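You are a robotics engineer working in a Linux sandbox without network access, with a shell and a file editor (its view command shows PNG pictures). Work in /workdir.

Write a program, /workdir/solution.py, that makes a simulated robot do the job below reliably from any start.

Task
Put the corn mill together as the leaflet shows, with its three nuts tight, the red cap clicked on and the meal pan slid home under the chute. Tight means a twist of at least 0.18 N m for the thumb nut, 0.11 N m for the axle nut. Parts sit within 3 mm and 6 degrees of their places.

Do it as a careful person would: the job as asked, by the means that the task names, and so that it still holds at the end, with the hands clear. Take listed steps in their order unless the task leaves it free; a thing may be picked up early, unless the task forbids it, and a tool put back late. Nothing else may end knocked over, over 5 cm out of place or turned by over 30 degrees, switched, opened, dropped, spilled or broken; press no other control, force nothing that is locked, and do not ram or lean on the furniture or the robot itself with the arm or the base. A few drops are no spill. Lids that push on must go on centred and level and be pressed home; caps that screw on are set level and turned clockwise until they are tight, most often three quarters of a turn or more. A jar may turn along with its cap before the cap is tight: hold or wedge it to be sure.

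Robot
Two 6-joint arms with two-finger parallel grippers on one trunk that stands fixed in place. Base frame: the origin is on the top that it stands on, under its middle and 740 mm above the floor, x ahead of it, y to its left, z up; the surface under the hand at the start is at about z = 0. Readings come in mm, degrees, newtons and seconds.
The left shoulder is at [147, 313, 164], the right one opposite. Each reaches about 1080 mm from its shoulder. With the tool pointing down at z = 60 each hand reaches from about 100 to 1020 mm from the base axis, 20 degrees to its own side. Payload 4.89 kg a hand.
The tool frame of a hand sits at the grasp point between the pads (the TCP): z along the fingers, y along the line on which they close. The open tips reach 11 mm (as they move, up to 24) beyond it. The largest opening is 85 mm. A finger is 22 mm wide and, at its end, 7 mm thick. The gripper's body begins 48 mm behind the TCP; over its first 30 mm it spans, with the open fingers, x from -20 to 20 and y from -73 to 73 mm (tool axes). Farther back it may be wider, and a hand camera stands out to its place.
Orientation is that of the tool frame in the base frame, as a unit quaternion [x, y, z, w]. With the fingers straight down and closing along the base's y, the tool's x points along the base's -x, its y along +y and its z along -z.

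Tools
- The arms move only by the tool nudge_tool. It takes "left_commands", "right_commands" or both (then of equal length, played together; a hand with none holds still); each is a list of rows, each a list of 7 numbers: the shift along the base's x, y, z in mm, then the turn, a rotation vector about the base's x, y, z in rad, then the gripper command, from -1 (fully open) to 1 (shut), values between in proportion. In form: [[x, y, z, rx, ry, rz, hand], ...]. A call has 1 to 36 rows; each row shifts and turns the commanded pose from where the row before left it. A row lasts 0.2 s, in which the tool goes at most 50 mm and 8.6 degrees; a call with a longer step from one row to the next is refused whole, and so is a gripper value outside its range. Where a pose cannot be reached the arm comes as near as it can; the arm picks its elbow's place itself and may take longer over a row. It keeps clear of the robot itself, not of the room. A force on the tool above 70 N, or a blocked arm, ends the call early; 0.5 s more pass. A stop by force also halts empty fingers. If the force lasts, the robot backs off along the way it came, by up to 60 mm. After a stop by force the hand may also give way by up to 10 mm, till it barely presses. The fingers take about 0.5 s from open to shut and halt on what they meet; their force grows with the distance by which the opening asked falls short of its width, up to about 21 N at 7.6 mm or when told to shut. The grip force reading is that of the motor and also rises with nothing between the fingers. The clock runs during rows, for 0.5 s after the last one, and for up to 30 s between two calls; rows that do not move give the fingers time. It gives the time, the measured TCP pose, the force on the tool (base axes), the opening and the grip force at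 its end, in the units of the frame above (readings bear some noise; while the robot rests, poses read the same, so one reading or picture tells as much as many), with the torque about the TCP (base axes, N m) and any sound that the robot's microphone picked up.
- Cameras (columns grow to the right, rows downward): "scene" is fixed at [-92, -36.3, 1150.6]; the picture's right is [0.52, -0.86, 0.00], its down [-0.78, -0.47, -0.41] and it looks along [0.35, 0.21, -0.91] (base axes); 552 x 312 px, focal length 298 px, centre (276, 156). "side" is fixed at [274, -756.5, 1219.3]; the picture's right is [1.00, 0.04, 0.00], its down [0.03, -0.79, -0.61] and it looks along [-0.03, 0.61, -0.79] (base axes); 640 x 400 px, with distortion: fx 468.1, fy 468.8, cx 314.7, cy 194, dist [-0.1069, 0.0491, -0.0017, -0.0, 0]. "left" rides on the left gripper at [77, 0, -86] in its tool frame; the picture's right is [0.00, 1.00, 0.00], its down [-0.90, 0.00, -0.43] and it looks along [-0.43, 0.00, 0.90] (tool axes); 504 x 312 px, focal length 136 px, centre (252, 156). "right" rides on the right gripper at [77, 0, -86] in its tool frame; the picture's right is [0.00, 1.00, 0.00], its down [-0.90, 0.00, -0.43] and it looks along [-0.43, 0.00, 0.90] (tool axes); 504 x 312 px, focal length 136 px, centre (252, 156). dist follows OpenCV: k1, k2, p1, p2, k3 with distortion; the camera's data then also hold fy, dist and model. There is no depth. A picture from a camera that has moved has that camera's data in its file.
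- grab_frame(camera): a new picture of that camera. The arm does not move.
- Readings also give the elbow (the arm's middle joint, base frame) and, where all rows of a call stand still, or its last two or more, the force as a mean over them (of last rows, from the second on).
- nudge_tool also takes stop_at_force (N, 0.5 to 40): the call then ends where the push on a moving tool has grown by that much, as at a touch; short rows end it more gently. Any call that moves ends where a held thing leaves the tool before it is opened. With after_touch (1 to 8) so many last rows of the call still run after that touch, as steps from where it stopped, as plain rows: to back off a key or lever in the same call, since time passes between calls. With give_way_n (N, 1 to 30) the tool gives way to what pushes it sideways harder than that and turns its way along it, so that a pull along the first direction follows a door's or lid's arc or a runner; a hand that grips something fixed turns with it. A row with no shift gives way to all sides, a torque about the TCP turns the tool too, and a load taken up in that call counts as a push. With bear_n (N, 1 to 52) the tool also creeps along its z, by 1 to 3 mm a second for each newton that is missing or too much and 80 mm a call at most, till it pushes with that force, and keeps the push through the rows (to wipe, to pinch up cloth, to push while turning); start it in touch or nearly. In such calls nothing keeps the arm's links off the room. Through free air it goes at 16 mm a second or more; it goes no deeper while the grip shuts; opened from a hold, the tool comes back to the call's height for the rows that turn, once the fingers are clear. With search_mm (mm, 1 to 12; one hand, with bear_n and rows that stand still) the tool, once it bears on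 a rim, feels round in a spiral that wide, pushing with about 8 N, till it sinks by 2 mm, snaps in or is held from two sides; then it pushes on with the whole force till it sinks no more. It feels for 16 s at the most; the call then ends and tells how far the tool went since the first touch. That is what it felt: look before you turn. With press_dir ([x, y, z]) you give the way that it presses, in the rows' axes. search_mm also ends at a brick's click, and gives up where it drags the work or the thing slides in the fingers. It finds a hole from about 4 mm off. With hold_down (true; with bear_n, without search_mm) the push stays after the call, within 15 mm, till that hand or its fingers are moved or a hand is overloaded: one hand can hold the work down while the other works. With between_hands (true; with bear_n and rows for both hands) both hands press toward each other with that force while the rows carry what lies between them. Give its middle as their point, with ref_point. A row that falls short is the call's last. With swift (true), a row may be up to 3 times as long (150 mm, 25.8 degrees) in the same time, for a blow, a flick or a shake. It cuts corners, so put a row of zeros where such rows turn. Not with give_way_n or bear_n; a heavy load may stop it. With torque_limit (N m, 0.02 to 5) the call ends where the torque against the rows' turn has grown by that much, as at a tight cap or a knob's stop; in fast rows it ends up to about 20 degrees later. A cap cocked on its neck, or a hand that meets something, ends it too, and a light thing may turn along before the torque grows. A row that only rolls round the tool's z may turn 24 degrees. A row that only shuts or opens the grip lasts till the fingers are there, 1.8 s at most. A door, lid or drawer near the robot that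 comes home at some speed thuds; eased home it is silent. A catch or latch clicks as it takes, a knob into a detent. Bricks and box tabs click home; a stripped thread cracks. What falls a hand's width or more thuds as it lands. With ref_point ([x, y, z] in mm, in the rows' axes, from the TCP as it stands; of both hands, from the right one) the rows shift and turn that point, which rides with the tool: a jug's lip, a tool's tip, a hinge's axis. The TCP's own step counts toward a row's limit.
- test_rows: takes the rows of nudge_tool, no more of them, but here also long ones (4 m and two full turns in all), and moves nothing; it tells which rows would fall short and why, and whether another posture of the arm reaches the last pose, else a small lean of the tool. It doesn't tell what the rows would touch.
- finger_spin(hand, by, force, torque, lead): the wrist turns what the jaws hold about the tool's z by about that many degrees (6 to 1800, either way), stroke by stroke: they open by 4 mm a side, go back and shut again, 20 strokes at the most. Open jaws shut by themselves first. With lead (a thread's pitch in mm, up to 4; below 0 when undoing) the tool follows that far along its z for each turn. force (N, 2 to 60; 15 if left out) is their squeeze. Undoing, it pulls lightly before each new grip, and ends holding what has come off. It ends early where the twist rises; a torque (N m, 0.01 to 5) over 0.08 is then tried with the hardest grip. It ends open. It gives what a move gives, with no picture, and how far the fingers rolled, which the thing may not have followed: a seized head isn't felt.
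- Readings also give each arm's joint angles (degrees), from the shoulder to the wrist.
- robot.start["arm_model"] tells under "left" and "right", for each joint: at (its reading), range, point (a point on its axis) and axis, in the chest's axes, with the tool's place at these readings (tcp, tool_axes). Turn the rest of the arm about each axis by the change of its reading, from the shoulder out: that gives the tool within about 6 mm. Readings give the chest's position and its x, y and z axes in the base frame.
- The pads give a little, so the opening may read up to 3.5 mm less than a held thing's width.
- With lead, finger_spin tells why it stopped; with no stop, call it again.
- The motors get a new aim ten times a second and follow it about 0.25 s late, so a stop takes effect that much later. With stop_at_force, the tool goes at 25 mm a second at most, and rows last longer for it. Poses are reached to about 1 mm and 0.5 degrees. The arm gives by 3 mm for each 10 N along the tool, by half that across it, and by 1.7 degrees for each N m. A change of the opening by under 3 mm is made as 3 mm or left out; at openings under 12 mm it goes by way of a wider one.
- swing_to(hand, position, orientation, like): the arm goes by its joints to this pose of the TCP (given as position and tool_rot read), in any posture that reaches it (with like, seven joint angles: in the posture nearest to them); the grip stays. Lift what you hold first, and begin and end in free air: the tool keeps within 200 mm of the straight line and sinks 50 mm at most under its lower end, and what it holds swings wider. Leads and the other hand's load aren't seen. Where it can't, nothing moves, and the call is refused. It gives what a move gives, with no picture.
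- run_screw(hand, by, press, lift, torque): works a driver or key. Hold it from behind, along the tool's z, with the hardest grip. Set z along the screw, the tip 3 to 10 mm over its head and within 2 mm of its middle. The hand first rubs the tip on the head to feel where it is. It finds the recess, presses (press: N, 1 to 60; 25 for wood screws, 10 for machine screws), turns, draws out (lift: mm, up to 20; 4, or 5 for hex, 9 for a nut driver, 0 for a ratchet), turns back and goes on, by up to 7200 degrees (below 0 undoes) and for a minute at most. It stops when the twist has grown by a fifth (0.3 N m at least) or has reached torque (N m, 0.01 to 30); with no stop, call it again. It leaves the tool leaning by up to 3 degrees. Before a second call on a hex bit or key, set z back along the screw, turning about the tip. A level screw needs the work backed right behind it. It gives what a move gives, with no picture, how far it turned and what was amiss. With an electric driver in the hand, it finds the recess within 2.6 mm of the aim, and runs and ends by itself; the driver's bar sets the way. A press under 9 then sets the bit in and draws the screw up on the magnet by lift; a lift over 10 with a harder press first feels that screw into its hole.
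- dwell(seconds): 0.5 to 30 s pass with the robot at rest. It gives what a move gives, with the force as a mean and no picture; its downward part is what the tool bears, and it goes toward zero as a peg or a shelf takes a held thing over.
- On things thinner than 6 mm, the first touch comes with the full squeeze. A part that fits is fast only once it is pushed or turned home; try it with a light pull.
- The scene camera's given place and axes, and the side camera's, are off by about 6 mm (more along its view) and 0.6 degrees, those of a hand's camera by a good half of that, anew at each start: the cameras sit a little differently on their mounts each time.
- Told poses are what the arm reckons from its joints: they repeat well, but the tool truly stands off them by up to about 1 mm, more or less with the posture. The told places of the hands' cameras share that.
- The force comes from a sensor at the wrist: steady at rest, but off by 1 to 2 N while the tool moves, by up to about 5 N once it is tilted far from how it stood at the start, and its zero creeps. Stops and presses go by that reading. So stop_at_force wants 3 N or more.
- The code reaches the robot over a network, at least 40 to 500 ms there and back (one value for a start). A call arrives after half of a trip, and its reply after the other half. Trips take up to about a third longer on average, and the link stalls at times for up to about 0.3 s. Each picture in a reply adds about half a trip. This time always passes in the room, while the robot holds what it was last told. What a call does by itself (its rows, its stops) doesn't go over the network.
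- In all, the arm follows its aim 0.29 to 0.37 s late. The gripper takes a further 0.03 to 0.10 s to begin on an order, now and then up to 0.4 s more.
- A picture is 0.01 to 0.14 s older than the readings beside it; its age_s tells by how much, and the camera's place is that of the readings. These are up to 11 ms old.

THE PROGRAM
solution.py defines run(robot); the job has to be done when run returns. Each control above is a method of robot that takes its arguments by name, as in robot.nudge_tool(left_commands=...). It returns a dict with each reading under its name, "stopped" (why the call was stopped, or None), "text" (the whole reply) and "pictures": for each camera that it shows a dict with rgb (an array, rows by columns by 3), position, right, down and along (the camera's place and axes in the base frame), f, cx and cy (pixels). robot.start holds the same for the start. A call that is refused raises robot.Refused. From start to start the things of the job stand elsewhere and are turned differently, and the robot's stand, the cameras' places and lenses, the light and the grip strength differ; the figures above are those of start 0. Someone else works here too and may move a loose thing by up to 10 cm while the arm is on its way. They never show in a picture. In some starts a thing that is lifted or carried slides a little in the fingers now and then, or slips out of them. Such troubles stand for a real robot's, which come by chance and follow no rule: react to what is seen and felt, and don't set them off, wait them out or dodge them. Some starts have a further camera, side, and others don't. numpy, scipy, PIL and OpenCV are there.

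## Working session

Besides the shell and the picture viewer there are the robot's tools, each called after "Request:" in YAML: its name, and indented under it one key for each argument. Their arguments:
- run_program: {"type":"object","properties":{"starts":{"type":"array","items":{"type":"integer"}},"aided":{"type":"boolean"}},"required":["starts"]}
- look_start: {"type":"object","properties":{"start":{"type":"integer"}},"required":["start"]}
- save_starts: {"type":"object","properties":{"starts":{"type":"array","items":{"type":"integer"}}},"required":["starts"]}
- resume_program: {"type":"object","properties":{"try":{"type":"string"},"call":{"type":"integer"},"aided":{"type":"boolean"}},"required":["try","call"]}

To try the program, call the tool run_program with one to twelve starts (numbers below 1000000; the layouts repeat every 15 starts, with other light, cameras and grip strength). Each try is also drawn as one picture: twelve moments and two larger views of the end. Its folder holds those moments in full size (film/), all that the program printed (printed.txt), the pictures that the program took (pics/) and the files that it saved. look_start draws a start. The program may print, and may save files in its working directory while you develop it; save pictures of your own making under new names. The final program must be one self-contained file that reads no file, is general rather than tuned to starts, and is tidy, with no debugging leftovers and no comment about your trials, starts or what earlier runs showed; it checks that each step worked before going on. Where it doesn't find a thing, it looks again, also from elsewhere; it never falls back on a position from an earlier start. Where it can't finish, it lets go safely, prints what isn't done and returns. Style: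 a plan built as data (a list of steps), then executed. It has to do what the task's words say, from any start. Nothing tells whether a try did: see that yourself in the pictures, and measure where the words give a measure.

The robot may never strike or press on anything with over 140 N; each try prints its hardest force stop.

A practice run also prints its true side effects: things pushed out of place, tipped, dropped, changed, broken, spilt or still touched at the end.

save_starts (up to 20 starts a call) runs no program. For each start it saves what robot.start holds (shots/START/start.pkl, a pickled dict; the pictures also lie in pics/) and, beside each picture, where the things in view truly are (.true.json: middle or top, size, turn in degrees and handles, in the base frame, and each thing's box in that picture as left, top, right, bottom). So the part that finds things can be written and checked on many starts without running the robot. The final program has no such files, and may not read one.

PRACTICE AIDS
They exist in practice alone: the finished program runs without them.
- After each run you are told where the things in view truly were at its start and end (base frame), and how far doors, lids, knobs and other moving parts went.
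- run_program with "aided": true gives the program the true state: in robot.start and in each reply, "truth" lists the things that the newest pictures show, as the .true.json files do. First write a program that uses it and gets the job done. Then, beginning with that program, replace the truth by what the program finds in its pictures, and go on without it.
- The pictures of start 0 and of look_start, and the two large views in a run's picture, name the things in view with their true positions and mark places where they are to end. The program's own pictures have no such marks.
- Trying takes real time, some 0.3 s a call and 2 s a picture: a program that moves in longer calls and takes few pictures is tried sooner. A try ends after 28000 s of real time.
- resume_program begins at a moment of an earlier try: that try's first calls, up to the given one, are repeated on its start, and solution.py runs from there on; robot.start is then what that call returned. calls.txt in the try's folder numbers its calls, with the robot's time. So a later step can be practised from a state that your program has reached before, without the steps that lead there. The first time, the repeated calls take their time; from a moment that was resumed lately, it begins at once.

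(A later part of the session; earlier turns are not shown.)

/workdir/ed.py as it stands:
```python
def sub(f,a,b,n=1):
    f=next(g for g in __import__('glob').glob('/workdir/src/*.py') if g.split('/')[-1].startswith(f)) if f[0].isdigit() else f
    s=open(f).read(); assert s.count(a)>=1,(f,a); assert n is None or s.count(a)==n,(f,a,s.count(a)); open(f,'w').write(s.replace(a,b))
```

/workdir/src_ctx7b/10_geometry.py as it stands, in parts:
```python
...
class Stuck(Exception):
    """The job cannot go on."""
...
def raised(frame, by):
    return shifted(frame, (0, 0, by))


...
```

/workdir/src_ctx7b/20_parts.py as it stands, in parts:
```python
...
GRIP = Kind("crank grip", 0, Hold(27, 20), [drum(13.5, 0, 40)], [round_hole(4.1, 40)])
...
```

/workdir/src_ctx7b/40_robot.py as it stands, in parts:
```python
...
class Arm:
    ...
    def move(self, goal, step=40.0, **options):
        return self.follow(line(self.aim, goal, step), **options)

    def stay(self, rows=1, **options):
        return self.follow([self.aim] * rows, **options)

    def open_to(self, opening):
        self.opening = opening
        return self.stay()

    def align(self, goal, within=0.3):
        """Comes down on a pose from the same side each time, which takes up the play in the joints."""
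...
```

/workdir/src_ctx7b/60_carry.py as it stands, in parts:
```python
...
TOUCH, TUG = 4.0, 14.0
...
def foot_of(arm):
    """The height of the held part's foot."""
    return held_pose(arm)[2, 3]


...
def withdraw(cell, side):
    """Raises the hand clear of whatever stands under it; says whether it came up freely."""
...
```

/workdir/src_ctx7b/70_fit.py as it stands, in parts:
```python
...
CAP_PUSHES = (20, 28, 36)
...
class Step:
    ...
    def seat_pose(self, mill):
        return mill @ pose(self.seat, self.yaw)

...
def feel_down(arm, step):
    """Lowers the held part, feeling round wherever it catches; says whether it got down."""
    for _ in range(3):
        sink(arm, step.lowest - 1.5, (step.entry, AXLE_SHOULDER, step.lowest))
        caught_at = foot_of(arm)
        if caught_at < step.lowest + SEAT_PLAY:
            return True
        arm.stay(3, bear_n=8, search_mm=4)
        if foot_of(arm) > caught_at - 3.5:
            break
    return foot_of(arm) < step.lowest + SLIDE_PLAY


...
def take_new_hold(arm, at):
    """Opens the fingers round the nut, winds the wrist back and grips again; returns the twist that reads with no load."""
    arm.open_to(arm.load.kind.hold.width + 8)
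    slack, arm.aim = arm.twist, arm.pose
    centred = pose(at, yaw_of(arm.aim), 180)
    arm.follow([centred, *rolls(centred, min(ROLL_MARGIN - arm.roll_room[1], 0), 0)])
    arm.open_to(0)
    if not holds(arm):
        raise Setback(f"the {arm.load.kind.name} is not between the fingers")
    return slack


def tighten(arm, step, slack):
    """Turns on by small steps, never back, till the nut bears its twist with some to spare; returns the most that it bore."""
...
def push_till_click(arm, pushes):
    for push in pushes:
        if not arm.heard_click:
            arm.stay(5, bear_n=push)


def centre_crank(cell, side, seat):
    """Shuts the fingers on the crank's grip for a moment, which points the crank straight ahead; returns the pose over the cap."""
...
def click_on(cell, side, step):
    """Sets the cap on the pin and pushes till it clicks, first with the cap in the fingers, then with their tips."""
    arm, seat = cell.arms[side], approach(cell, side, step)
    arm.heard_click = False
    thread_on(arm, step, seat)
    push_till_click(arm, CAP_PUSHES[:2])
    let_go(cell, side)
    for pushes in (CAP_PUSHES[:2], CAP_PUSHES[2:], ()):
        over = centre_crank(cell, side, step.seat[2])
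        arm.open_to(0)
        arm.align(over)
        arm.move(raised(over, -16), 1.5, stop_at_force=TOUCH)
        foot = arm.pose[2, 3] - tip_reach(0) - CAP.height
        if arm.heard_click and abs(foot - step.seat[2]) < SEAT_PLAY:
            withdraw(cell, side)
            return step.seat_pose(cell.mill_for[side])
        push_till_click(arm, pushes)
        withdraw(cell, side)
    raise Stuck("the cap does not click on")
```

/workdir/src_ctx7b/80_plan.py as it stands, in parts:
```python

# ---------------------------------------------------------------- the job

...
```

```bash
cd /workdir && cat dev/x7.py dev/x7a.py; for d in runs/028_*; do echo == $d; grep -v 'PICK\|lifted' $d/log.txt | cut -c1-170 | head -14; done
```

```text
class Enough(Exception): pass
def dropping(cell,side,step):
    arm=cell.arms[side]; kind=step.kind; G['drops']=G.get('drops',0)+1
    if G['drops']>DROPS:
        put_back(cell,side); raise Enough
    seats,shifts=alike(kind,step.seat_pose(cell.mill.pose)),step.shifts(cell.mill.pose)
    paths=[p for p in (cell.path(side,shifted(tool_for(arm,s),shifts[-1])) for s in seats[::max(len(seats)//4,1)]) if p is not None]
    path=list(min(paths,key=len)); k=min(int(G['rng'].choice(ROWS)),len(path)//2)
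    while k and gap(path[k],cell.mill.pose)<170: k-=1
    rows=arm.commands(arm.aim,path[:k+4]); hand=1-2*(kind.hold.width+4)/85
    for r in rows[k:]: r[6]=hand
    arm.call('nudge_tool',**{side+'_commands':rows}); arm.aim=arm.pose; arm.stay()
    say('DROP',kind.name,'row',k,'at',(path[k]@arm.load.pose)[:3,3].round())
    raise Setback('dropped')
def _se1(r,s,cell,side,kind,places):
    T=[(t['centre'],t['yaw'],t['tilt']) for t in G['R'].truth if t['name']==kind.part.name]
    say('SEARCH',[(t.kind.name,t.pose[:2,3].round(),round(yaw_of(t.pose)),round(t.match,2)) for t in cell.loose if t.kind.part is kind.part],'true',T)
_search=Cell.search
def search(self,*a):
    G['R'].tag='search '+a[1].part.name; _search(self,*a); _se1(0,0,self,*a)
Cell.search=search
def _sd1(r,s,cell,side,goal): say('  set down',cell.loose[-1].kind.name,goal[:2,3].round(),'lean %.0f'%(180-lean_of(cell.arms[side].pose)))
wrapf('set_down',None,_sd1)
def run(robot):
    G['R']=R=Rec(robot); cell=Cell(R); G['rng']=np.random.default_rng(int(abs(robot.start['left_position'][0]*1000+robot.start['right_position'][1]*10)))
    try:
        cell.prepare()
        for kind in ORDER:
            step=replace(next(s for s in PLAN if s.kind is kind),skill=dropping); G['drops']=0
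            try: carry_out(cell,step)
            except Enough: say('OK',kind.name)
            except Stuck as e: say('STUCK',e); clear_hands(cell)
    except Exception: say('CRASH',traceback.format_exc())
    say('END')
DROPS=4; ROWS=[1,2,3,4]; ORDER=[SLEEVE]
== runs/028_start73
[96] prepared {'left': array([309.89, -20.55,   0.01]), 'right': array([309.89, -19.4 ,  -0.32])} 16 []
[136]     SOUND heard: thud ['heard']
[144] DROP square drive sleeve row 4 from [150. 113.] at [278.  30. 197.] ([259.0, 128.0, 11.0], -135.0, 94)
[195]     SOUND heard: thud ['heard']
[201] DROP crank grip row 3 from [ 183. -311.] at [ 298. -219.  163.] ([313.0, -215.0, 14.0], -60.0, 92)
[242]     SOUND heard: thud ['heard']
[249] DROP feed worm row 5 from [120. 266.] at [260. 120. 199.] ([255.0, 131.0, 38.0], -3.0, 4)
[276]     SOUND heard: thud ['heard']
[283] DROP grip cap row 2 from [ 404. -161.] at [417. -77. 187.] ([417.0, -102.0, 7.0], -71.0, 0)
[295]     SOUND heard: thud ['heard']
[299] DROP thumb nut row 0 from [453.  25.] at [453.  25. 121.] ([518.0, -38.0, 8.0], 3.0, 0)
[318] DROP stud spacer row 4 from [ 210. -198.] at [223. -31. 174.] ([228.0, -51.0, 21.0], 54.0, 0)
[338]     SOUND heard: thud, thud ['heard']
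[343] DROP thrust ring row 2 from [160.   6.] at [254.   1. 195.] ([236.0, 93.0, 4.0], -162.0, 0)
== runs/028_start74
[103] prepared {'left': array([310.64, -70.63,   0.26]), 'right': array([310.15, -69.69,   0.13])} 16 []
[147]     SOUND heard: thud ['heard']
[154] DROP square drive sleeve row 4 from [446. 109.] at [412.  46. 183.] ([394.0, 148.0, 12.0], -53.0, 94)
[201]     SOUND heard: thud ['heard']
[207] DROP crank grip row 2 from [ 278. -340.] at [ 298. -259.  190.] ([292.0, -316.0, 14.0], -178.0, 88)
[250]     SOUND heard: thud ['heard']
[256] DROP feed worm row 2 from [450. 203.] at [433. 107. 150.] ([503.0, 187.0, 18.0], -44.0, 90)
[312]     SOUND heard: thud ['heard']
[318] DROP grip cap row 4 from [ 194. -336.] at [ 143. -197.  248.] ([129.0, -164.0, 7.0], -141.0, 0)
[332]     SOUND heard: thud ['heard']
[338] DROP thumb nut row 2 from [ 429. -134.] at [362. -43. 141.] ([364.0, 14.0, 14.0], 172.0, 90)
[370]     SOUND heard: thud ['heard']
[376] DROP stud spacer row 3 from [ 135. -106.] at [261. -30. 161.] ([233.0, -67.0, 14.0], 99.0, 0)
[419]     SOUND heard: thud ['heard']
== runs/028_start76
[97] prepared {'left': array([ 310.61, -120.69,   -0.45]), 'right': array([ 310.55, -120.12,   -0.07])} 16 []
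[140] !! square drive sleeve the square drive sleeve did not come up with the hand
[155]     SOUND heard: thud ['heard']
[163] DROP crank grip row 2 from [ 382. -249.] at [ 408. -175.  181.] ([412.0, -216.0, 14.0], 38.0, 88)
[178] noplan feed worm
[191]     SOUND heard: thud ['heard']
[199] DROP grip cap row 2 from [ 251. -223.] at [ 330. -179.  187.] ([202.0, -438.0, 9.0], -101.0, 88)
[221]     SOUND heard: thud ['heard']
[229] DROP thumb nut row 0 from [ 110. -108.] at [ 109. -107.  121.] ([-1.0, -138.0, 8.0], 72.0, 180)
[248] !! square drive sleeve the square drive sleeve is no longer where it was
[263]     SOUND heard: thud ['heard']
[270] DROP stud spacer row 4 from [ 435. -286.] at [ 380. -121.  132.] ([397.0, -151.0, 4.0], 176.0, 0)
[280] !! thrust ring that is a thumb nut
[298]     SOUND heard: thud, thud ['heard']
== runs/028_start78
[114] prepared {'left': array([ 310.01, -121.5 ,   -0.24]), 'right': array([ 309.79, -120.43,   -0.45])} 16 []
[159] DROP square drive sleeve row 0 from [540. 158.] at [540. 158.  70.] ([538.0, 160.0, 50.0], 67.0, 0)
[178]     SOUND heard: thud ['heard']
[183] DROP crank grip row 2 from [ 142. -278.] at [ 243. -241.  149.] ([205.0, -260.0, 14.0], 120.0, 88)
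[208]     SOUND heard: thud ['heard']
[214] DROP feed worm row 3 from [499.  86.] at [425. -31. 173.] ([430.0, 1.0, 19.0], 116.0, 0)
[226]     SOUND heard: thud ['heard']
[232] DROP grip cap row 3 from [ 322. -436.] at [ 394. -330.  159.] ([383.0, -354.0, 7.0], 33.0, 0)
[244]     SOUND heard: thud ['heard']
[249] DROP thumb nut row 0 from [ 444. -122.] at [ 443. -121.  121.] ([480.0, -2.0, 8.0], -130.0, 180)
[286] DROP square drive sleeve row 0 from [538. 157.] at [538. 158.  70.] ([538.0, 159.0, 50.0], 66.0, 0)
[298]     SOUND heard: thud ['heard']
[303] DROP stud spacer row 3 from [ 501. -160.] at [375. -81. 142.] ([407.0, -103.0, 4.0], -48.0, 0)
[329]     SOUND heard: thud ['heard']
== runs/028_start80
[85] prepared {'left': array([311.1 , -19.42,  -0.01]), 'right': array([309.16, -20.62,  -0.3 ])} 16 []
[124]     SOUND heard: thud ['heard']
[132] DROP square drive sleeve row 4 from [105.  49.] at [181. -15. 230.] ([138.0, -62.0, 12.0], 54.0, 94)
[171]     SOUND heard: thud ['heard']
[179] DROP crank grip row 2 from [ 283. -166.] at [352. -98. 176.] ([307.0, -312.0, 14.0], -158.0, 92)
[209]     SOUND heard: thud ['heard']
[215] DROP feed worm row 4 from [533. 236.] at [459.  97. 168.] ([470.0, 118.0, 19.0], -40.0, 0)
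[226]     SOUND heard: thud ['heard']
[231] DROP grip cap row 3 from [ 331. -212.] at [ 388. -104.  191.] ([376.0, -122.0, 7.0], 164.0, 0)
[243]     SOUND heard: thud ['heard']
[247] DROP thumb nut row 2 from [150. 117.] at [242.  82. 135.] ([163.0, 47.0, 8.0], 15.0, 0)
[259]     SOUND heard: thud ['heard']
[265] DROP stud spacer row 4 from [ 224. -159.] at [227.  -0. 172.] ([229.0, -25.0, 14.0], -82.0, 0)
[284]     SOUND heard: thud ['heard']
== runs/028_start83
[86] prepared {'left': array([310.77,  79.62,  -0.15]), 'right': array([309.83,  79.47,  -0.31])} 16 [('grip cap', np.float64(0.44))]
[124]     SOUND heard: thud ['heard']
[132] DROP square drive sleeve row 3 from [269. -57.] at [282. -25. 183.] ([269.0, -56.0, 50.0], -95.0, 0)
[143]     SOUND heard: thud ['heard']
[148] DROP crank grip row 2 from [344. -48.] at [392.  30. 181.] ([471.0, 157.0, 14.0], 155.0, 92)
[190]     SOUND heard: thud ['heard']
[196] DROP feed worm row 0 from [334. 598.] at [335. 598. 104.] ([362.0, 576.0, 19.0], 97.0, 0)
[211]     SOUND heard: thud ['heard']
[217] DROP grip cap row 2 from [  25. -107.] at [ 98. -36. 167.] ([74.0, -53.0, 7.0], 137.0, 0)
[228]     SOUND heard: thud ['heard']
[234] DROP thumb nut row 2 from [146.  80.] at [241. 138. 133.] ([165.0, 125.0, 8.0], -24.0, 180)
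[273]     SOUND heard: thud ['heard']
[282] DROP square drive sleeve row 2 from [268. -55.] at [266. -56. 169.] ([267.0, 28.0, 22.0], 12.0, 81)
[301]     SOUND heard: thud ['heard']
== runs/028_start85
[83] prepared {'left': array([309.82, -20.23,   0.5 ]), 'right': array([309.84, -18.91,  -0.04])} 16 []
[127] DROP square drive sleeve row 2 from [336. 375.] at [366. 315. 109.] ([359.0, 336.0, 50.0], 135.0, 0)
[140]     SOUND heard: thud ['heard']
[145] DROP crank grip row 3 from [ 383. -211.] at [ 411. -102.  186.] ([409.0, -123.0, 20.0], -166.0, 0)
[158]     SOUND heard: thud ['heard']
[163] DROP feed worm row 2 from [516. 358.] at [505. 251. 138.] ([534.0, 265.0, 19.0], 132.0, 0)
[184]     SOUND heard: thud ['heard']
[190] DROP grip cap row 2 from [ 209. -357.] at [ 177. -273.  169.] ([336.0, -354.0, 9.0], -73.0, 88)
[216]     SOUND heard: thud ['heard']
[223] DROP thumb nut row 3 from [409. -91.] at [333.  39. 173.] ([442.0, 206.0, 8.0], 71.0, 180)
[256]     SOUND heard: thud ['heard']
[261] DROP square drive sleeve row 3 from [359. 337.] at [400. 235. 180.] ([464.0, 243.0, 17.0], 72.0, 87)
[289]     SOUND heard: thud ['heard']
[298] DROP crank grip row 0 from [ 407. -123.] at [ 408. -123.  107.] ([408.0, -123.0, 20.0], -167.0, 0)
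== runs/028_start86
[90] prepared {'left': array([310.72, -20.48,  -0.11]), 'right': array([309.27, -19.63,  -0.24])} 16 []
[130]     SOUND heard: thud ['heard']
[138] DROP square drive sleeve row 2 from [446. 105.] at [401.  40. 143.] ([478.0, 113.0, 12.0], 45.0, 94)
[172]     SOUND heard: thud ['heard']
[180] DROP crank grip row 4 from [ 77. -84.] at [266. -80. 173.] ([166.0, -112.0, 13.0], -128.0, 92)
[211]     SOUND heard: thud ['heard']
[219] DROP feed worm row 2 from [308. 486.] at [367. 449. 172.] ([360.0, 453.0, 19.0], 2.0, 0)
[234]     SOUND heard: thud ['heard']
[240] DROP grip cap row 0 from [ 254. -169.] at [ 253. -168.  123.] ([253.0, -168.0, 7.0], 52.0, 0)
[253]     SOUND heard: thud ['heard']
[258] DROP thumb nut row 2 from [453.  17.] at [344.  53. 136.] ([444.0, 186.0, 8.0], -24.0, 180)
[299]     SOUND heard: thud ['heard']
[309] DROP stud spacer row 2 from [187.  49.] at [278.  58. 132.] ([250.0, 50.0, 14.0], -81.0, 0)
[337]     SOUND heard: thud ['heard']
```

```bash
cd /workdir && for d in runs/027_* runs/030_*; do [ -f $d/log.txt ] && grep -H '!!' $d/log.txt | grep -v 'Not done: grip cap' | cut -c6-165; done | sed 's/\/log.txt//' ; cat runs/030_start109/printed.txt | head; grep -n -i 'thumb' runs/030_start109/log.txt | head -30 | cut -c1-200
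```

```text
027_start60:[117] !! meal pan: the meal pan was not gripped
027_start60:[128] !! meal pan: the meal pan has been moved
027_start60:[159] !! meal pan: the pan does not stand between its rails
027_start62:[180] !! meal pan: the pan does not stand between its rails
027_start62:[940] !! mill crank: the left arm did not arrive: stopped in row 7 (left hand): the held thing left the tool; the commanded pose is now the 
027_start62:[950] !! mill crank: the mill crank has been moved
027_start63:[52] !! Not done: meal pan, thrust ring, square drive sleeve, cone burr, feed worm, burr ring, corn hopper, stud spacer, stud spacer, thumb 
027_start66:[215] !! thrust ring: that is a thumb nut
027_start66:[710] !! thumb nut: the thumb nut did not come up with the hand
027_start69:[176] !! square drive sleeve: the right arm did not arrive: stopped in row 7 (right hand): the held thing left the tool; the commanded pose 
027_start69:[186] !! square drive sleeve: the square drive sleeve is no longer where it was
027_start69:[307] !! Not done: square drive sleeve, cone burr, feed worm, burr ring, corn hopper, stud spacer, stud spacer, thumb nut, thumb nut, spacin
027_start71:[210] !! cone burr: the fingers met something over the cone burr
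027_start71:[223] !! cone burr: the cone burr has been moved
027_start71:[567] !! thumb nut: something is in the way of the thumb nut
027_start72:[264] !! square drive sleeve: the square drive sleeve did not come up with the hand
027_start72:[277] !! square drive sleeve: the square drive sleeve did not come up with the hand
027_start72:[283] !! square drive sleeve: the square drive sleeve is no longer where it was
027_start72:[412] !! Not done: square drive sleeve, cone burr, feed worm, burr ring, corn hopper, stud spacer, stud spacer, thumb nut, thumb nut, spacin
027_start84:[221] !! meal pan: the pan does not slide home
027_start84:[263] !! meal pan: the pan does not slide home
027_start84:[317] !! meal pan: the pan does not slide home
027_start84:[381] !! meal pan: the pan does not slide home
027_start84:[435] !! meal pan: the pan does not slide home
027_start84:[489] !! meal pan: the pan does not slide home
027_start84:[553] !! meal pan: the pan does not slide home
027_start84:[608] !! meal pan: the pan does not slide home
027_start84:[650] !! meal pan: the meal pan has slid down the fingers
027_start84:[701] !! meal pan: the pan does not slide home
027_start84:[701] !! Not done: meal pan, thrust ring, square drive sleeve, cone burr, feed worm, burr ring, corn hopper, stud spacer, stud spacer, thumb
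030_start105:[264] !! cone burr: the cone burr did not come up with the hand
030_start108:[231] !! square drive sleeve: the square drive sleeve did not come up with the hand
030_start108:[424] !! stud spacer: the stud spacer was not gripped
030_start109:[255] !! feed worm: the feed worm did not come up with the hand
030_start109:[620] !! thumb nut: the left arm did not arrive: stopped in row 6 (left hand): the held thing left the tool; the commanded pose is now the 
030_start109:[674] !! thumb nut: the left arm did not arrive: stopped in row 5 (left hand): the held thing left the tool; the commanded pose is now the 
030_start109:[736] !! thumb nut: the thumb nut has slid down the fingers
030_start109:[958] !! thumb nut: the thumb nut does not get tight
030_start109:[1007] !! thumb nut: the thumb nut is not between the fingers
030_start109:[1164] !! Not done: thumb nut, spacing collar, mill crank, axle nut, crank grip, grip cap (the thumb nut was not found)
030_start110:[832] !! axle nut: the axle nut has slid down the fingers
030_start111:[327] !! feed worm: the feed worm was not gripped
030_start113:[1067] !! grip cap: the grip cap was not gripped
030_start114:[339] !! corn hopper: the corn hopper was not gripped
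030_start118:[869] !! crank grip: nothing bears the crank grip at its seat
030_start129:[516] !! stud spacer: the stud spacer was not gripped
61:[464] PICK thumb nut [454. 252.] left lean 0 worth 10.0 park 10 call 260
74:[578] DONE thumb nut (array([  0.3,  88.6, 105. ]), 171.0, 0) call 322
75:[592] PICK thumb nut [ 145. -339.] left lean 10 worth 11.7 park 160 call 326
77:[611] PICK thumb nut [ 270. -300.] left lean 0 worth 9.8 park 160 call 342
80:[620] !! thumb nut: the left arm did not arrive: stopped in row 6 (left hand): the held thing left the tool; the commanded pose is now the measured one
81:[666] PICK thumb nut [ 316. -186.] left lean 0 worth 10.9 park 160 call 373
84:[674] !! thumb nut: the left arm did not arrive: stopped in row 5 (left hand): the held thing left the tool; the commanded pose is now the measured one
85:[730] PICK thumb nut [ 264. -160.] right lean 0 worth 8.5 park 10 call 405
86:[736] !! thumb nut: the thumb nut has slid down the fingers
87:[749] PICK thumb nut [ 262. -160.] right lean 0 worth 10.9 park 10 call 420
113:[958] !! thumb nut: the thumb nut does not get tight
114:[986] PICK thumb nut [ 263. -161.] right lean 0 worth 10.6 park 10 call 552
118:[1007] !! thumb nut: the thumb nut is not between the fingers
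119:[1164] !! Not done: thumb nut, spacing collar, mill crank, axle nut, crank grip, grip cap (the thumb nut was not found)
```

```bash
cd /workdir && cat w1.py w7.py w8.py ed.py; ls v | tail -30; cat src/30_arm.py | head -130
```

```text
import glob,pickle,sys
exec(''.join(open(f).read() for f in sorted(glob.glob('/workdir/src/*.py'))))
np.set_printoptions(suppress=True,precision=2,linewidth=160)
def loadv(d,cams=None):
    cams=cams or {h:Camera() for h in SIDES}; V=[]
    for f in sorted(glob.glob(d+'/v*.pkl')):
        r=pickle.load(open(f,'rb')); h=r['side']; rd=r['rd']; J=lambda h:np.array(rd[h+'_joint angles'],float)[[0,1,3,4,5,6]]
        v=View(r['picture'],cams[h],*robot_balls(h,J(h),J(OTHER[h]),rd[h+'_gripper_width'])); v.r=r; v.side=h; v.tag=r['tag']; V.append(v)
    return V
def draw(v,things,scale=2):
    im=cv2.resize(np.asarray(v.r['picture']['rgb'])[...,::-1].copy(),None,fx=scale,fy=scale,interpolation=cv2.INTER_CUBIC)
    for t in things:
        for p in v.project(carry(t.pose,t.kind.edges[:,:3])): cv2.circle(im,tuple(((p+.5)*scale).astype(int).tolist()),0,(255,0,255),-1)
    return im
def sheet(ims,name,n=2):
    while len(ims)%n: ims.append(0*ims[0])
    cv2.imwrite('/workdir/v/'+name+'.png',np.vstack([np.hstack(ims[i:i+n]) for i in range(0,len(ims),n)]))
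exec(open('w1.py').read())
import sys
def crops(name,span,maxn=40,px=200):
    ims=[]
    for d in sorted(glob.glob('runs/028*')):
        for f in sorted(glob.glob(d+'/v*.pkl')):
            r=pickle.load(open(f,'rb'))
            if r['tag']!='lying '+name: continue
            T=[t for t in r['truth'] if t['name']==name and (t['tilt']>8 or t['foot_top_z'][0]>3)]
            if not T: continue
            p=r['picture']; c=np.array(T[0]['centre'])-p['position']; z=c@p['along']; u=(p['cx']+p['f']*(c@p['right'])/z,p['cy']+p['f']*(c@p['down'])/z)
            im=cv2.getRectSubPix(np.asarray(p['rgb'])[...,::-1].copy(),(int(span*p['f']/z),)*2,tuple(map(float,u))); im=cv2.resize(im,(px,px),interpolation=cv2.INTER_CUBIC)
            cv2.putText(im,f"{d[-2:]} t{T[0]['tilt']}",(2,12),0,.45,(255,255,255),1); ims.append(im)
    return ims[:maxn]
if __name__=='__main__':
    sheet(crops('square drive sleeve',140,32),'w7',8)
    sheet(crops('thumb nut',50,16)+crops('crank grip',70,16)+crops('grip cap',45,8),'w8',8)
exec(open('w1.py').read())
def band(x0,x1,half,z,tint):
    return np.vstack([sides(way*np.array([(x0,-half),(x1,-half)])+(0 if way>0 else [x0+x1,0]),z,tint,ALL_ROUND,trim=1.5) for way in (1,-1)])
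FS=Kind("fallen sleeve",360,Hold(16,3,()),[block(-50,50,-8,8,0,21),block(-50,-47,-13,13,0,29)],
  [*(band(x,x+32,8,21.6-.07*(x+46),PALE) for x in (-46,-14,18)),sides([(50,-8),(50,8)],16,PALE,ALL_ROUND),
   sides([(-48.7,12),(-48.7,-12)],27,PALE,ALL_ROUND,trim=0),sides([(-45.7,-14),(-45.7,-10)],24,PALE,ALL_ROUND,trim=0),sides([(-45.7,10),(-45.7,14)],24,PALE,ALL_ROUND,trim=0)])
def cams_of(d):
    cams={h:Camera() for h in SIDES}; V=loadv(d,cams); mills=[]
    for h in SIDES:
        L=[v for v in V if v.tag=='cal' and v.side==h and round(v.r['rd'][h+'_position'][2]) in (139,140,141,214,215,216)][:6]
        mill=Map(L,3.).candidates(MILL,1)[0]
        for reach in (5,2): mill=fit(mill,L,standing(MILL,rise=.7),reach=reach,camera=cams[h])
        mills.append(mill)
    return V,mills[0]
if __name__=='__main__':
  ims=[]
  for d in sorted(glob.glob('runs/028*'))+['runs/027_start69','runs/027_start72']:
    V,mill=cams_of(d)
    down=[v for v in V if any('sleeve' in t['name'] and t['tilt']>60 for t in v.r['truth'])]
    if not down: continue
    t=next(t for t in down[0].r['truth'] if 'sleeve' in t['name']); c=np.array(t['centre'])
    for label,views in (('first',down[:1]),('close',[v for v in down[:6] if 'sleeve' in v.tag][:6]),('wide',[v for v in down[:14] if v.eye[2]>270])):
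        if not views: continue
        C=Map(views,2.,[mill],around(pose(c),220)).candidates(FS,4); out=[]
        for g in C:
            if g.match<.05: continue
            bv=best_views(g,views,4,[mill]); F=[fit(replace(g,pose=g.pose@pose(yaw=y)),bv,standing(FS,rise=2),[mill],reach=2) for y in (0,180)]
            b=max(F,key=lambda f:f.match); out.append((b.match,b,f"d{gap(b.pose,pose(c)):.0f} y{yaw_of(b.pose):.0f} c{g.match:.2f} m{F[0].match:.2f}/{F[1].match:.2f}",bv))
        out.sort(key=lambda o:-o[0]); print(d[-2:],t['tilt'],label,len(views),' | '.join(o[2] for o in out))
        if out and label!='first':
            b,v=out[0][1],out[0][3][0]; im=draw(v,[b],4); p=(v.project(b.pose[:3,3]+[0,0,20])+.5)*4; im=cv2.getRectSubPix(im,(int(4*140*136/length(v.eye-c)),)*2,tuple(map(float,p))); ims.append(cv2.resize(im,(260,260)))
  sheet(ims,'w8',6)
def sub(f,a,b,n=1):
    f=next(g for g in __import__('glob').glob('/workdir/src/*.py') if g.split('/')[-1].startswith(f)) if f[0].isdigit() else f
    s=open(f).read(); assert s.count(a)>=1,(f,a); assert n is None or s.count(a)==n,(f,a,s.count(a)); open(f,'w').write(s.replace(a,b))
a.png
cal63.png
cal84.png
done.png
hop.png
pr3.png
u1.png
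w3.png
w5.png
w7.png
w8.png


# ---------------------------------------------------------------- the robot's shape

SIDES = {"left": 1, "right": -1}
OTHER = {"left": "right", "right": "left"}
JOINT_LOW = np.array([-165, -90, 8, -60, 12, -170])
JOINT_HIGH = np.array([165, 105, 160, 268, 165, 170])
UPPER_ARM, FOREARM, ARM_OFFSET, WRIST_LINK, TOOL_LENGTH = 425, 392, 134, 100, 242
FULL_OPENING, PAD_HALF_WIDTH = 85.0, 11.0
CAMERA_AT = np.array([77.0, 0, -86])
STAND = [drum(55, 0, 45), block(-115, 55, -22, 22, 45, 105)]
BASES = [drum(68, 0, 70, (60, y), top=80) for y in (420, -420)]
POLE = np.array([-15.0, 0, 100]), np.array([-220.0, 0, 800])
LINK_MARGIN, HAND_MARGIN, STAND_MARGIN, SHOULDER_PADDING = 25.0, 20.0, 10.0, 8.0


def tip_reach(opening):
    """How far the finger tips lie beyond the TCP."""
    return np.sqrt(57.5 ** 2 - (opening / 2 - 5.5) ** 2) - 33


def hand_balls(opening):
    """The gripper as balls (x, y, z, radius) in the tool frame; the pads come first."""
    tip, half = tip_reach(opening), opening / 2
    signs = list(itertools.product((1, -1), repeat=2))
    balls = [(5 * i, j * (half + 6.3), tip - z, 6.3) for i, j in signs for z in (6.3, 15, 24, 33)]
    links = (((half + 21, tip - 48), (55 + 0.06 * opening, -62 - 0.22 * opening), 10, 9.5),
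             ((half + 8, tip - 44), (14, -78), 11, 8))
    for start, end, x, radius in links:
        balls += [(i * x, j * y, z, radius) for i, j in signs for y, z in np.linspace(start, end, 4)]
    balls += [(0, y, z, 19) for y, z in ((-10, -65), (10, -65), (-22, -82), (22, -82), (-45, -82), (45, -82))]
    balls += [(24 * np.cos(a), 24 * np.sin(a), -105, 15) for a in np.arange(8) * np.pi / 4]
    balls += [(-40, j * 8, -96 + i * 8, 14) for i, j in signs]
    balls += [(82 + i * 9, j * 9, -95 - i * 4, 15) for i, j in signs]
    return np.array(balls + [(52, 0, -110, 10), (0, 0, -135, 39)], float)


PAD_BALLS = 16


def skeleton(side, joints):
    """The points and axes of an arm for rows of joint angles, and its tool poses."""
    j1, j2, j3, j4, j5, j6 = np.radians(np.atleast_2d(joints)).T[..., None]
    sign, zero = SIDES[side], np.zeros_like(j1)
    ahead = np.hstack([np.cos(j1), -sign * np.sin(j1), zero])
    inward = np.hstack([-np.sin(j1), -sign * np.cos(j1), zero])

    def leaning(angle):
        return np.sin(angle) * ahead + np.cos(angle) * UP

    base = np.array([60.0, 420 * sign, 164]) + zero
    elbow = base + 7 * inward + UPPER_ARM * leaning(j2)
    wrist1 = elbow + FOREARM * leaning(j2 + j3)
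    wrist2 = wrist1 + (ARM_OFFSET - 7) * inward
    link = leaning(j2 + j3 - j4 + np.pi / 2)
    wrist3 = wrist2 + WRIST_LINK * link
    z = np.cos(j5) * inward + np.sin(j5) * leaning(j2 + j3 - j4 + np.pi)
    x = -np.cos(j6) * link + sign * np.sin(j6) * np.cross(z, link)
    tool = np.tile(np.eye(4), (len(z), 1, 1))
    tool[:, :3] = np.stack([x, np.cross(z, x), z, wrist3 + TOOL_LENGTH * z], -1)
    return dict(base=base, inward=inward, upper=leaning(j2), elbow=elbow, wrist1=wrist1,
                wrist2=wrist2, wrist3=wrist3, link=link, z=z, tool=tool)


def joints_for(side, tools):
    """The elbow-up joint angles for tool poses; NaN where there are none in range."""
    tools = np.asarray(tools).reshape(-1, 4, 4)
    sign, x, z = SIDES[side], tools[:, :3, 0], tools[:, :3, 2]
    wrist = tools[:, :3, 3] - TOOL_LENGTH * z - [60, 420 * sign, 164]
    with np.errstate(invalid="ignore"):
        heading = np.arctan2(wrist[:, 1], wrist[:, 0]) + sign * np.arcsin(ARM_OFFSET / length(wrist[:, :2]))
        ahead = np.stack([np.cos(heading), np.sin(heading), 0 * heading], -1)
        inward = sign * np.cross(ahead, UP)
        link = unit(sign * np.cross(inward, z))
        wrist = wrist - WRIST_LINK * link
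        out, up = (wrist * ahead).sum(1), wrist[:, 2]
        j3 = np.arccos((out ** 2 + up ** 2 - UPPER_ARM ** 2 - FOREARM ** 2) / (2 * UPPER_ARM * FOREARM))
        j2 = np.arctan2(out, up) - np.arctan2(FOREARM * np.sin(j3), UPPER_ARM + FOREARM * np.cos(j3))
        j4 = j2 + j3 + np.pi / 2 - np.arctan2((link * ahead).sum(1), link[:, 2])
        j5 = np.arccos((z * inward).sum(1))
        j6 = np.arctan2(sign * (np.cross(z, link) * x).sum(1), -(link * x).sum(1))
        joints = np.degrees(np.stack([-sign * heading, j2, j3, j4, j5, j6], -1))
        joints[~((joints > JOINT_LOW) & (joints < JOINT_HIGH)).all(1)] = np.nan
    return joints


def limbs(bones):
    """An arm's links as capsules (start, end, radius): those at its shoulder, then the outer ones."""
    base, inward, elbow = bones["base"], bones["inward"], bones["elbow"]
    shoulder, w1, w2, w3 = base + 138 * inward, bones["wrist1"], bones["wrist2"], bones["wrist3"]
    inner = [(base - 164 * UP, base, 60), (base + 15 * inward, shoulder, 69), (shoulder, shoulder + 60 * bones["upper"], 66),
             (shoulder, shoulder + UPPER_ARM * bones["upper"], 53)]
    outer = [(elbow + 25 * inward, elbow + 146 * inward, 66), (elbow, w1, 40), (w1 - 15 * inward, w2, 40),
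             (w2 - 20 * bones["link"], w3, 40), (w3 - 20 * bones["z"], w3 + 97 * bones["z"], 40)]
    return inner, outer


def balls_along(capsules):
    """Capsules as rows of balls, one row for each posture."""
    rows = []
    for a, b, radius in capsules:
        count = int(length(b - a).max() / (0.8 * radius)) + 2
        centres = np.linspace(a, b, count, axis=1)
        rows.append(np.concatenate([centres, np.full_like(centres[..., :1], radius)], -1))
    return np.concatenate(rows, 1)


def balls_at(tools, balls):
    """Balls given in the tool frame, for each tool pose."""
    centres = np.einsum("nij,kj->nki", tools[:, :3, :3], balls[:, :3]) + tools[:, None, :3, 3]
    return np.concatenate([centres, np.broadcast_to(balls[:, 3:], centres[..., :1].shape)], -1)


def whole_arm(side, joints):
    """One posture of an arm with its hand, as capsules."""
    bones = skeleton(side, joints)
    hand = [((0, -40, -60), (0, 40, -60), 40), ((0, -45, -10), (0, 45, -10), 30), ((-30, 0, -100), (80, 0, -95), 28)]
    hand = [(carry(bones["tool"][0], a), carry(bones["tool"][0], b), radius) for a, b, radius in hand]
    inner, outer = limbs(bones)
    return [(a[0], b[0], radius) for a, b, radius in inner + outer] + hand


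# ---------------------------------------------------------------- keeping clear

ROOM = np.array([[-420, -860], [790, 860]])
JOINT_COST = np.array([1, 1, 1, 0.5, 0.5, 0.3])
TRAVEL_HEIGHT = 150.0
```

```bash
cd /workdir && python - <<'E'
from ed import sub
sub('70','''        if foot_of(arm) > caught_at - 3.5:
            break
''','''        if foot_of(arm) > caught_at - 3.5:
            break
        arm.move(raised(arm.aim, 3))
''')
sub('70','''    arm.open_to(0)
    gripped = abs(arm.width - GRIP.hold.width) < 4
    arm.open_to(GRIP.hold.width + 10)
    arm.move(over)
    if not gripped:
        raise Stuck("the crank's grip is not in its place")
''','''    arm.open_to(0)
    arm.stay(2)
    arm.open_to(GRIP.hold.width + 10)
    arm.move(over)
''')
s=open('src/70_fit.py').read()
a=s.index('    for pushes in (CAP_PUSHES[:2], CAP_PUSHES[2:], ()):'); b=s.index('# ---------------------------------------------------------------- the job')
s=s[:a]+'''    over = centre_crank(cell, side, step.seat[2])
    if not arm.heard_click:
        arm.open_to(0)
        arm.align(over)
        arm.move(raised(over, -16), 1.5, stop_at_force=TOUCH)
        push_till_click(arm, CAP_PUSHES)
        withdraw(cell, side)
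        centre_crank(cell, side, step.seat[2])
    if not arm.heard_click:
        raise Stuck("the cap does not click on")
    return step.seat_pose(cell.mill_for[side])


'''+s[b:]
open('src/70_fit.py','w').write(s)
E
python w7.py; sed -n 130,241p src/30_arm.py
```

```text
@dataclass
class Space:
    """What one arm has to keep clear of: the table, the things on it and the robot itself."""
    side: str
    things: list
    other_joints: np.ndarray

    def clearance(self, joints, opening, load=None):
        """The room to spare for each posture, negative where it collides; load is balls in the tool frame."""
        spare = np.full(len(joints), -np.inf)
        valid = np.isfinite(joints).all(1)
        if not valid.any():
            return spare
        bones = skeleton(self.side, joints[valid])
        inner, outer = limbs(bones)
        gripper = hand_balls(opening)
        own = gripper if load is None else np.vstack([gripper, load])
        hand = balls_at(bones["tool"], own)
        front = np.concatenate([hand, balls_along(outer[2:])], 1)
        shoulder = balls_along(inner[1:])
        balls = np.concatenate([front, balls_along(outer[:2]), shoulder], 1)
        centres, radii = balls[..., :3], balls[..., 3]
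        order = np.arange(balls.shape[1])
        is_hand, is_shoulder = order < len(own), order >= balls.shape[1] - shoulder.shape[1]
        kept = radii + np.select([order < len(gripper), is_hand], [HAND_MARGIN, 0], LINK_MARGIN)
        body = [off_segment(group[..., :3], a[:, None], b[:, None]) - kept[:, :group.shape[1]] - radius
                for group, capsules in ((front, inner), (hand, outer[:2])) for a, b, radius in capsules]
        body += [off_segment(centres, a, b) - kept - radius
                 for a, b, radius in whole_arm(OTHER[self.side], self.other_joints) + [(*POLE, 25)]]
        body += [depth_off(STAND, centres) - radii - STAND_MARGIN, depth_off(BASES, front[..., :3]) - kept[:, :front.shape[1]]]
        least = np.min([room.min(1) for room in body], 0)
        least = np.where(least < 0, least, 2 * least + 4)
        walls = np.minimum(centres[..., :2] - ROOM[0], ROOM[1] - centres[..., :2]).min(-1) - radii
        least = np.minimum(least, np.minimum(walls.min(1), (centres[..., 2] - radii)[:, PAD_BALLS:].min(1) - 4))
        kept = radii + np.select([is_hand, is_shoulder], [0, -SHOULDER_PADDING], 8)
        for thing in self.things:
            local = carry(inverse(thing.pose), centres)
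            near = length(local) < thing.kind.extent + radii + 60
            room = np.full(radii.shape, 50.0)
            room[near] = depth_off(thing.kind.solids, local[near]) - kept[near] - thing.doubt
            least = np.minimum(least, np.where(is_shoulder & (room > 0), 50, room).min(1))
        spare[valid] = least
        return spare

    def room_at(self, tools, opening, load=None):
        return self.clearance(joints_for(self.side, tools), opening, load)

    def sweep(self, start, goal):
        """Joint angles from start to goal, in steps that a row can make."""
        tools = skeleton(self.side, np.linspace(start, goal, 25))["tool"]
        shift = length(np.diff(tools[:, :3, 3], axis=0)).max() / 42
        turn = max(np.degrees(length(turn_between(a, b))) for a, b in zip(tools, tools[1:])) / 7.5
        return np.linspace(start, goal, int(24 * max(shift, turn)) + 2)

    def route(self, start, goal, opening, load=None, berth=20.0):
        """Tool poses of a free path between two postures, by way of others if need be; None if there is none."""
        if length(goal - start) < 1:
            return []
        ends = self.clearance(np.array([start, goal]), opening, load)
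        if ends[1] < -3:
            return None
        floor = min(skeleton(self.side, [start, goal])["tool"][:, 2, 3].min(), TRAVEL_HEIGHT) - 5
        known = {}

        def leg(i, j):
            if (i, j) not in known:
                steps = self.sweep(stops[i], stops[j])
                fine = np.linspace(stops[i], stops[j], 2 * len(steps) - 1)
                tools = skeleton(self.side, fine)["tool"]
                away = length(tools[:, None, :3, 3] - end_points)
                wanted = np.minimum(ends - 2 + berth / 130 * away, berth).min(1)
                free = tools[:, 2, 3].min() > floor and (self.clearance(fine, opening, load) > wanted).all()
                known[i, j] = steps[1:] if free else None
            return known[i, j]

        end_tools = skeleton(self.side, [start, goal])["tool"]
        end_points = end_tools[:, :3, 3]
        stops = [start, goal]
        for end, tool in zip((start, goal), end_tools):
            for rise in (40, 100, 180):
                stops += [joints_for(self.side, raised(tool, rise))[0], joints_for(self.side, tool @ pose((0, 0, -rise)))[0]]
            for (out, z), share in itertools.product(((280, 380), (400, 200), (400, 330), (560, 330)), (0, 0.5)):
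                stop = posture(self.side, 0, out, z)
                stop[[0, 5]] = (end + share * (start + goal - 2 * end))[[0, 5]]
                stops.append(stop)
        usable = 2 + np.flatnonzero(self.clearance(np.array(stops[2:]), opening, load) > 5)
        chains = [(0, *via, 1) for count in range(3) for via in itertools.permutations(usable, count)]
        chains.sort(key=lambda chain: sum(length((stops[i] - stops[j]) * JOINT_COST) + 5 for i, j in zip(chain, chain[1:])))
        for chain in chains:
            pairs = list(zip(chain, chain[1:]))
            if all(leg(*pair) is not None for pair in pairs[:1] + pairs[:0:-1]):
                return skeleton(self.side, np.vstack([leg(*pair) for pair in pairs]))["tool"]
        return self.route(start, goal, opening, load, 5.0) if berth > 5 else None


def posture(side, heading, out, z):
    """The joint angles with the tool down, that far out along a heading (positive outward) and that high."""
    sign = SIDES[side]
    joints = joints_for(side, pose((60 + out, (420 - ARM_OFFSET) * sign, z), 0, 180))[0]
    joints[0] = -heading
    return joints


def robot_balls(side, joints, other_joints, opening):
    """What of the robot may stand in one hand camera's picture, as balls: its body and arms, then that hand's fingers."""
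    balls = [[(0, 0, 20, 52), (20, 0, 75, 42), (-40, 0, 75, 42), (-90, 0, 75, 42)]]
    balls.append(balls_along([(POLE[0][None], POLE[1][None], 25)])[0])
    balls.append(balls_along([(a[None], b[None], radius) for a, b, radius in whole_arm(OTHER[side], other_joints)])[0])
    bones, fingers = skeleton(side, joints), hand_balls(opening)
    inner, outer = limbs(bones)
    return np.vstack([*balls, balls_along(inner + outer[:2])[0]]), balls_at(bones["tool"], fingers[fingers[:, 2] > -90])[0]Traceback (most recent call last):
  File "<stdin>", line 20, in <module>
ValueError: substring not found
```

View /workdir/v/w8.png

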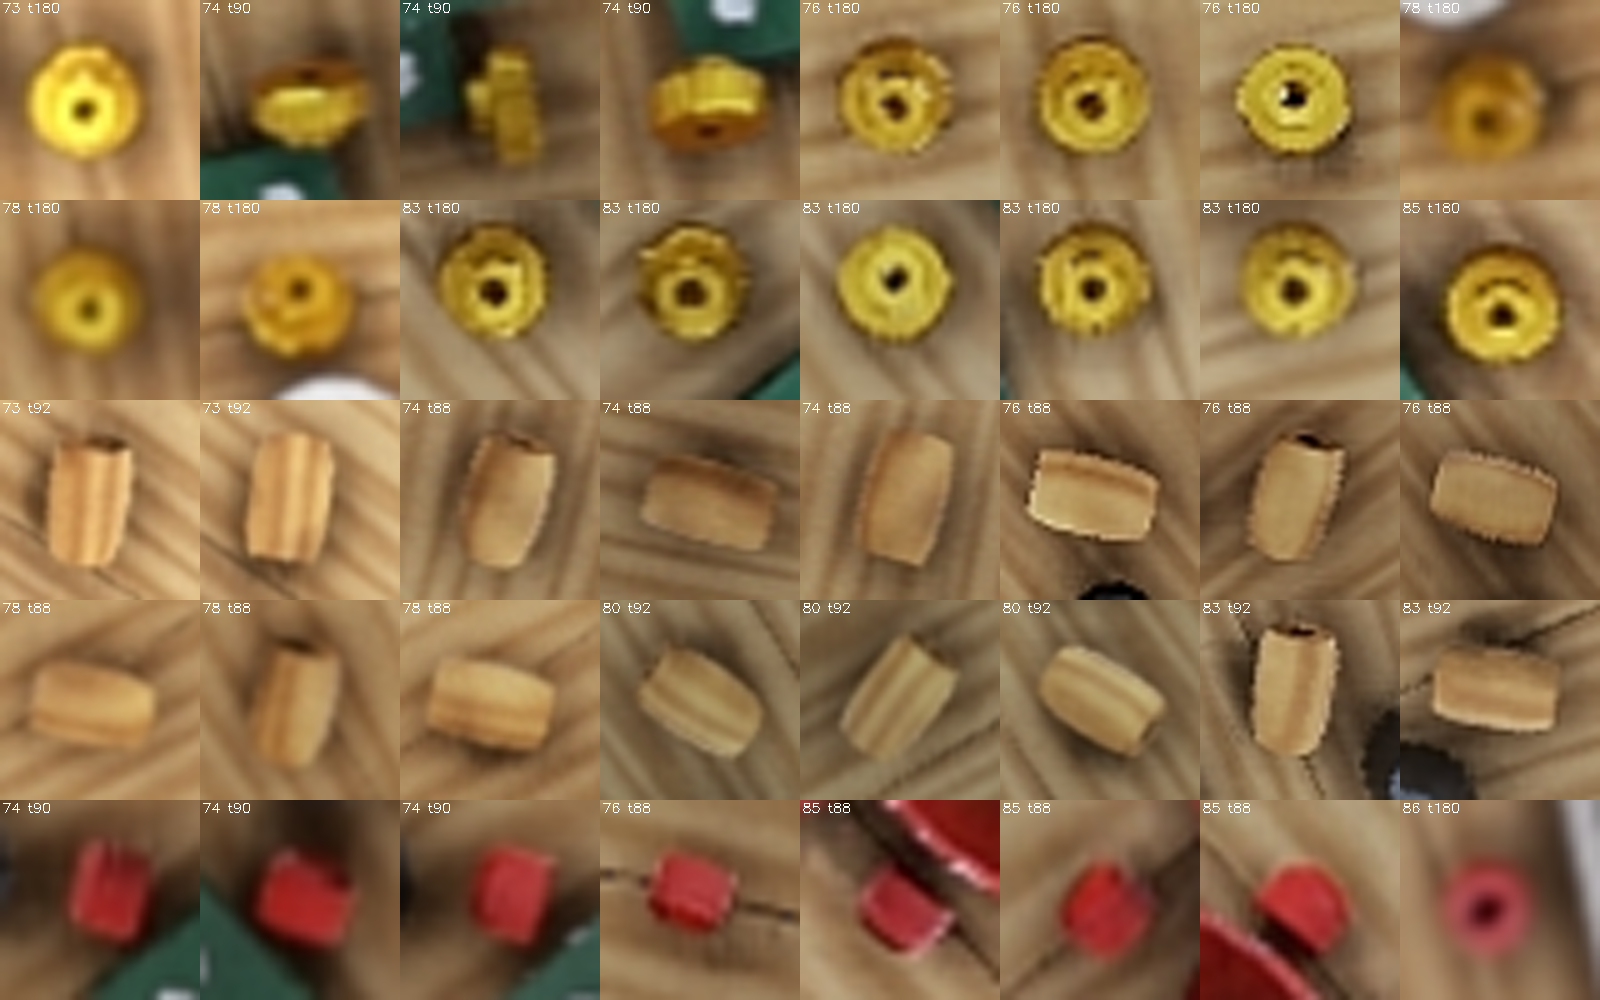

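```bash
cd /workdir && python - <<'E'
s=open('src/70_fit.py').read()
if '    for pushes in (CAP_PUSHES[:2], CAP_PUSHES[2:], ()):' in s:
    a=s.index('    for pushes in (CAP_PUSHES[:2], CAP_PUSHES[2:], ()):')
    s=s[:a]+'''    over = centre_crank(cell, side, step.seat[2])
    if not arm.heard_click:
        arm.open_to(0)
        arm.align(over)
        arm.move(raised(over, -16), 1.5, stop_at_force=TOUCH)
        push_till_click(arm, CAP_PUSHES)
        withdraw(cell, side)
        centre_crank(cell, side, step.seat[2])
    if not arm.heard_click:
        raise Stuck("the cap does not click on")
    return step.seat_pose(cell.mill_for[side])
'''
    open('src/70_fit.py','w').write(s)
E
diff src/70_fit.py src_ctx7b/70_fit.py; cat mk2.sh; wc -l mock.py; cat w9.py
```

```text
105d104
<         arm.move(raised(arm.aim, 3))
242c241
<     arm.stay(2)
---
>     gripped = abs(arm.width - GRIP.hold.width) < 4
244a244,245
>     if not gripped:
>         raise Stuck("the crank's grip is not in its place")
256,257c257,258
<     over = centre_crank(cell, side, step.seat[2])
<     if not arm.heard_click:
---
>     for pushes in (CAP_PUSHES[:2], CAP_PUSHES[2:], ()):
>         over = centre_crank(cell, side, step.seat[2])
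261c262,266
<         push_till_click(arm, CAP_PUSHES)
---
>         foot = arm.pose[2, 3] - tip_reach(0) - CAP.height
>         if arm.heard_click and abs(foot - step.seat[2]) < SEAT_PLAY:
>             withdraw(cell, side)
>             return step.seat_pose(cell.mill_for[side])
>         push_till_click(arm, pushes)
263,266c268
<         centre_crank(cell, side, step.seat[2])
<     if not arm.heard_click:
<         raise Stuck("the cap does not click on")
<     return step.seat_pose(cell.mill_for[side])
---
>     raise Stuck("the cap does not click on")
export OMP_NUM_THREADS=1 OPENBLAS_NUM_THREADS=1
(timeout 570 python mock.py "range(0,15,2)" $1 > m0.txt 2>&1 & timeout 570 python mock.py "range(1,15,2)" $1 > m1.txt 2>&1; wait); cat m0.txt m1.txt | sort -n | cut -c1-${2:-420}
95 mock.py
# mock test of standing up: sleeve lying at random places
import sys; sys.argv=['x']; src=open('/workdir/mock.py').read().split("if __name__")[0]; exec(src)
_prep=Cell.prepare
def prepare(self):
    _prep(self); t=next(t for t in self.loose if t.kind is SLEEVE); K=FALLEN[0]
    for _ in range(200):
        a=R2.uniform(0,360); P=pose(t.pose[:3,3],a)@pose((R2.uniform(40,120),0,0),R2.uniform(-60,60)); g=carry(P,K.balls[:,:3])
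        if depth_off(FEET,g).min()>8 and all(depth_off(o.kind.solids,carry(inverse(o.pose),g)).min()>6 for o in self.others(t)): break
    t.kind,t.pose=K,P; LOG.append(f'at {P[:2,3].round()}')
Cell.prepare=prepare
_su=stand_up
def stand_up(cell,thing):
    r=_su(cell,thing); LOG.append(f'stand_up {r} lean {180-lean_of(cell.attempted[-1].grasp):.0f}' if r else 'stand_up no'); return r
PLAN=[PLAN[2]]
import os
for LAY in eval(os.environ['L']):
  for seed in range(int(os.environ.get('N',2))):
    RNG=None; R2=np.random.default_rng(seed*100+LAY); LOG=[]; G.clear(); t0=time.process_time()
    R=Fake(pickle.load(open(f'/workdir/shots/{LAY}/start.pkl','rb'))); run(R)
    _p(LAY,seed,'sim %.0f cpu %.0f'%(R.t,time.process_time()-t0),LOG,flush=True)
```

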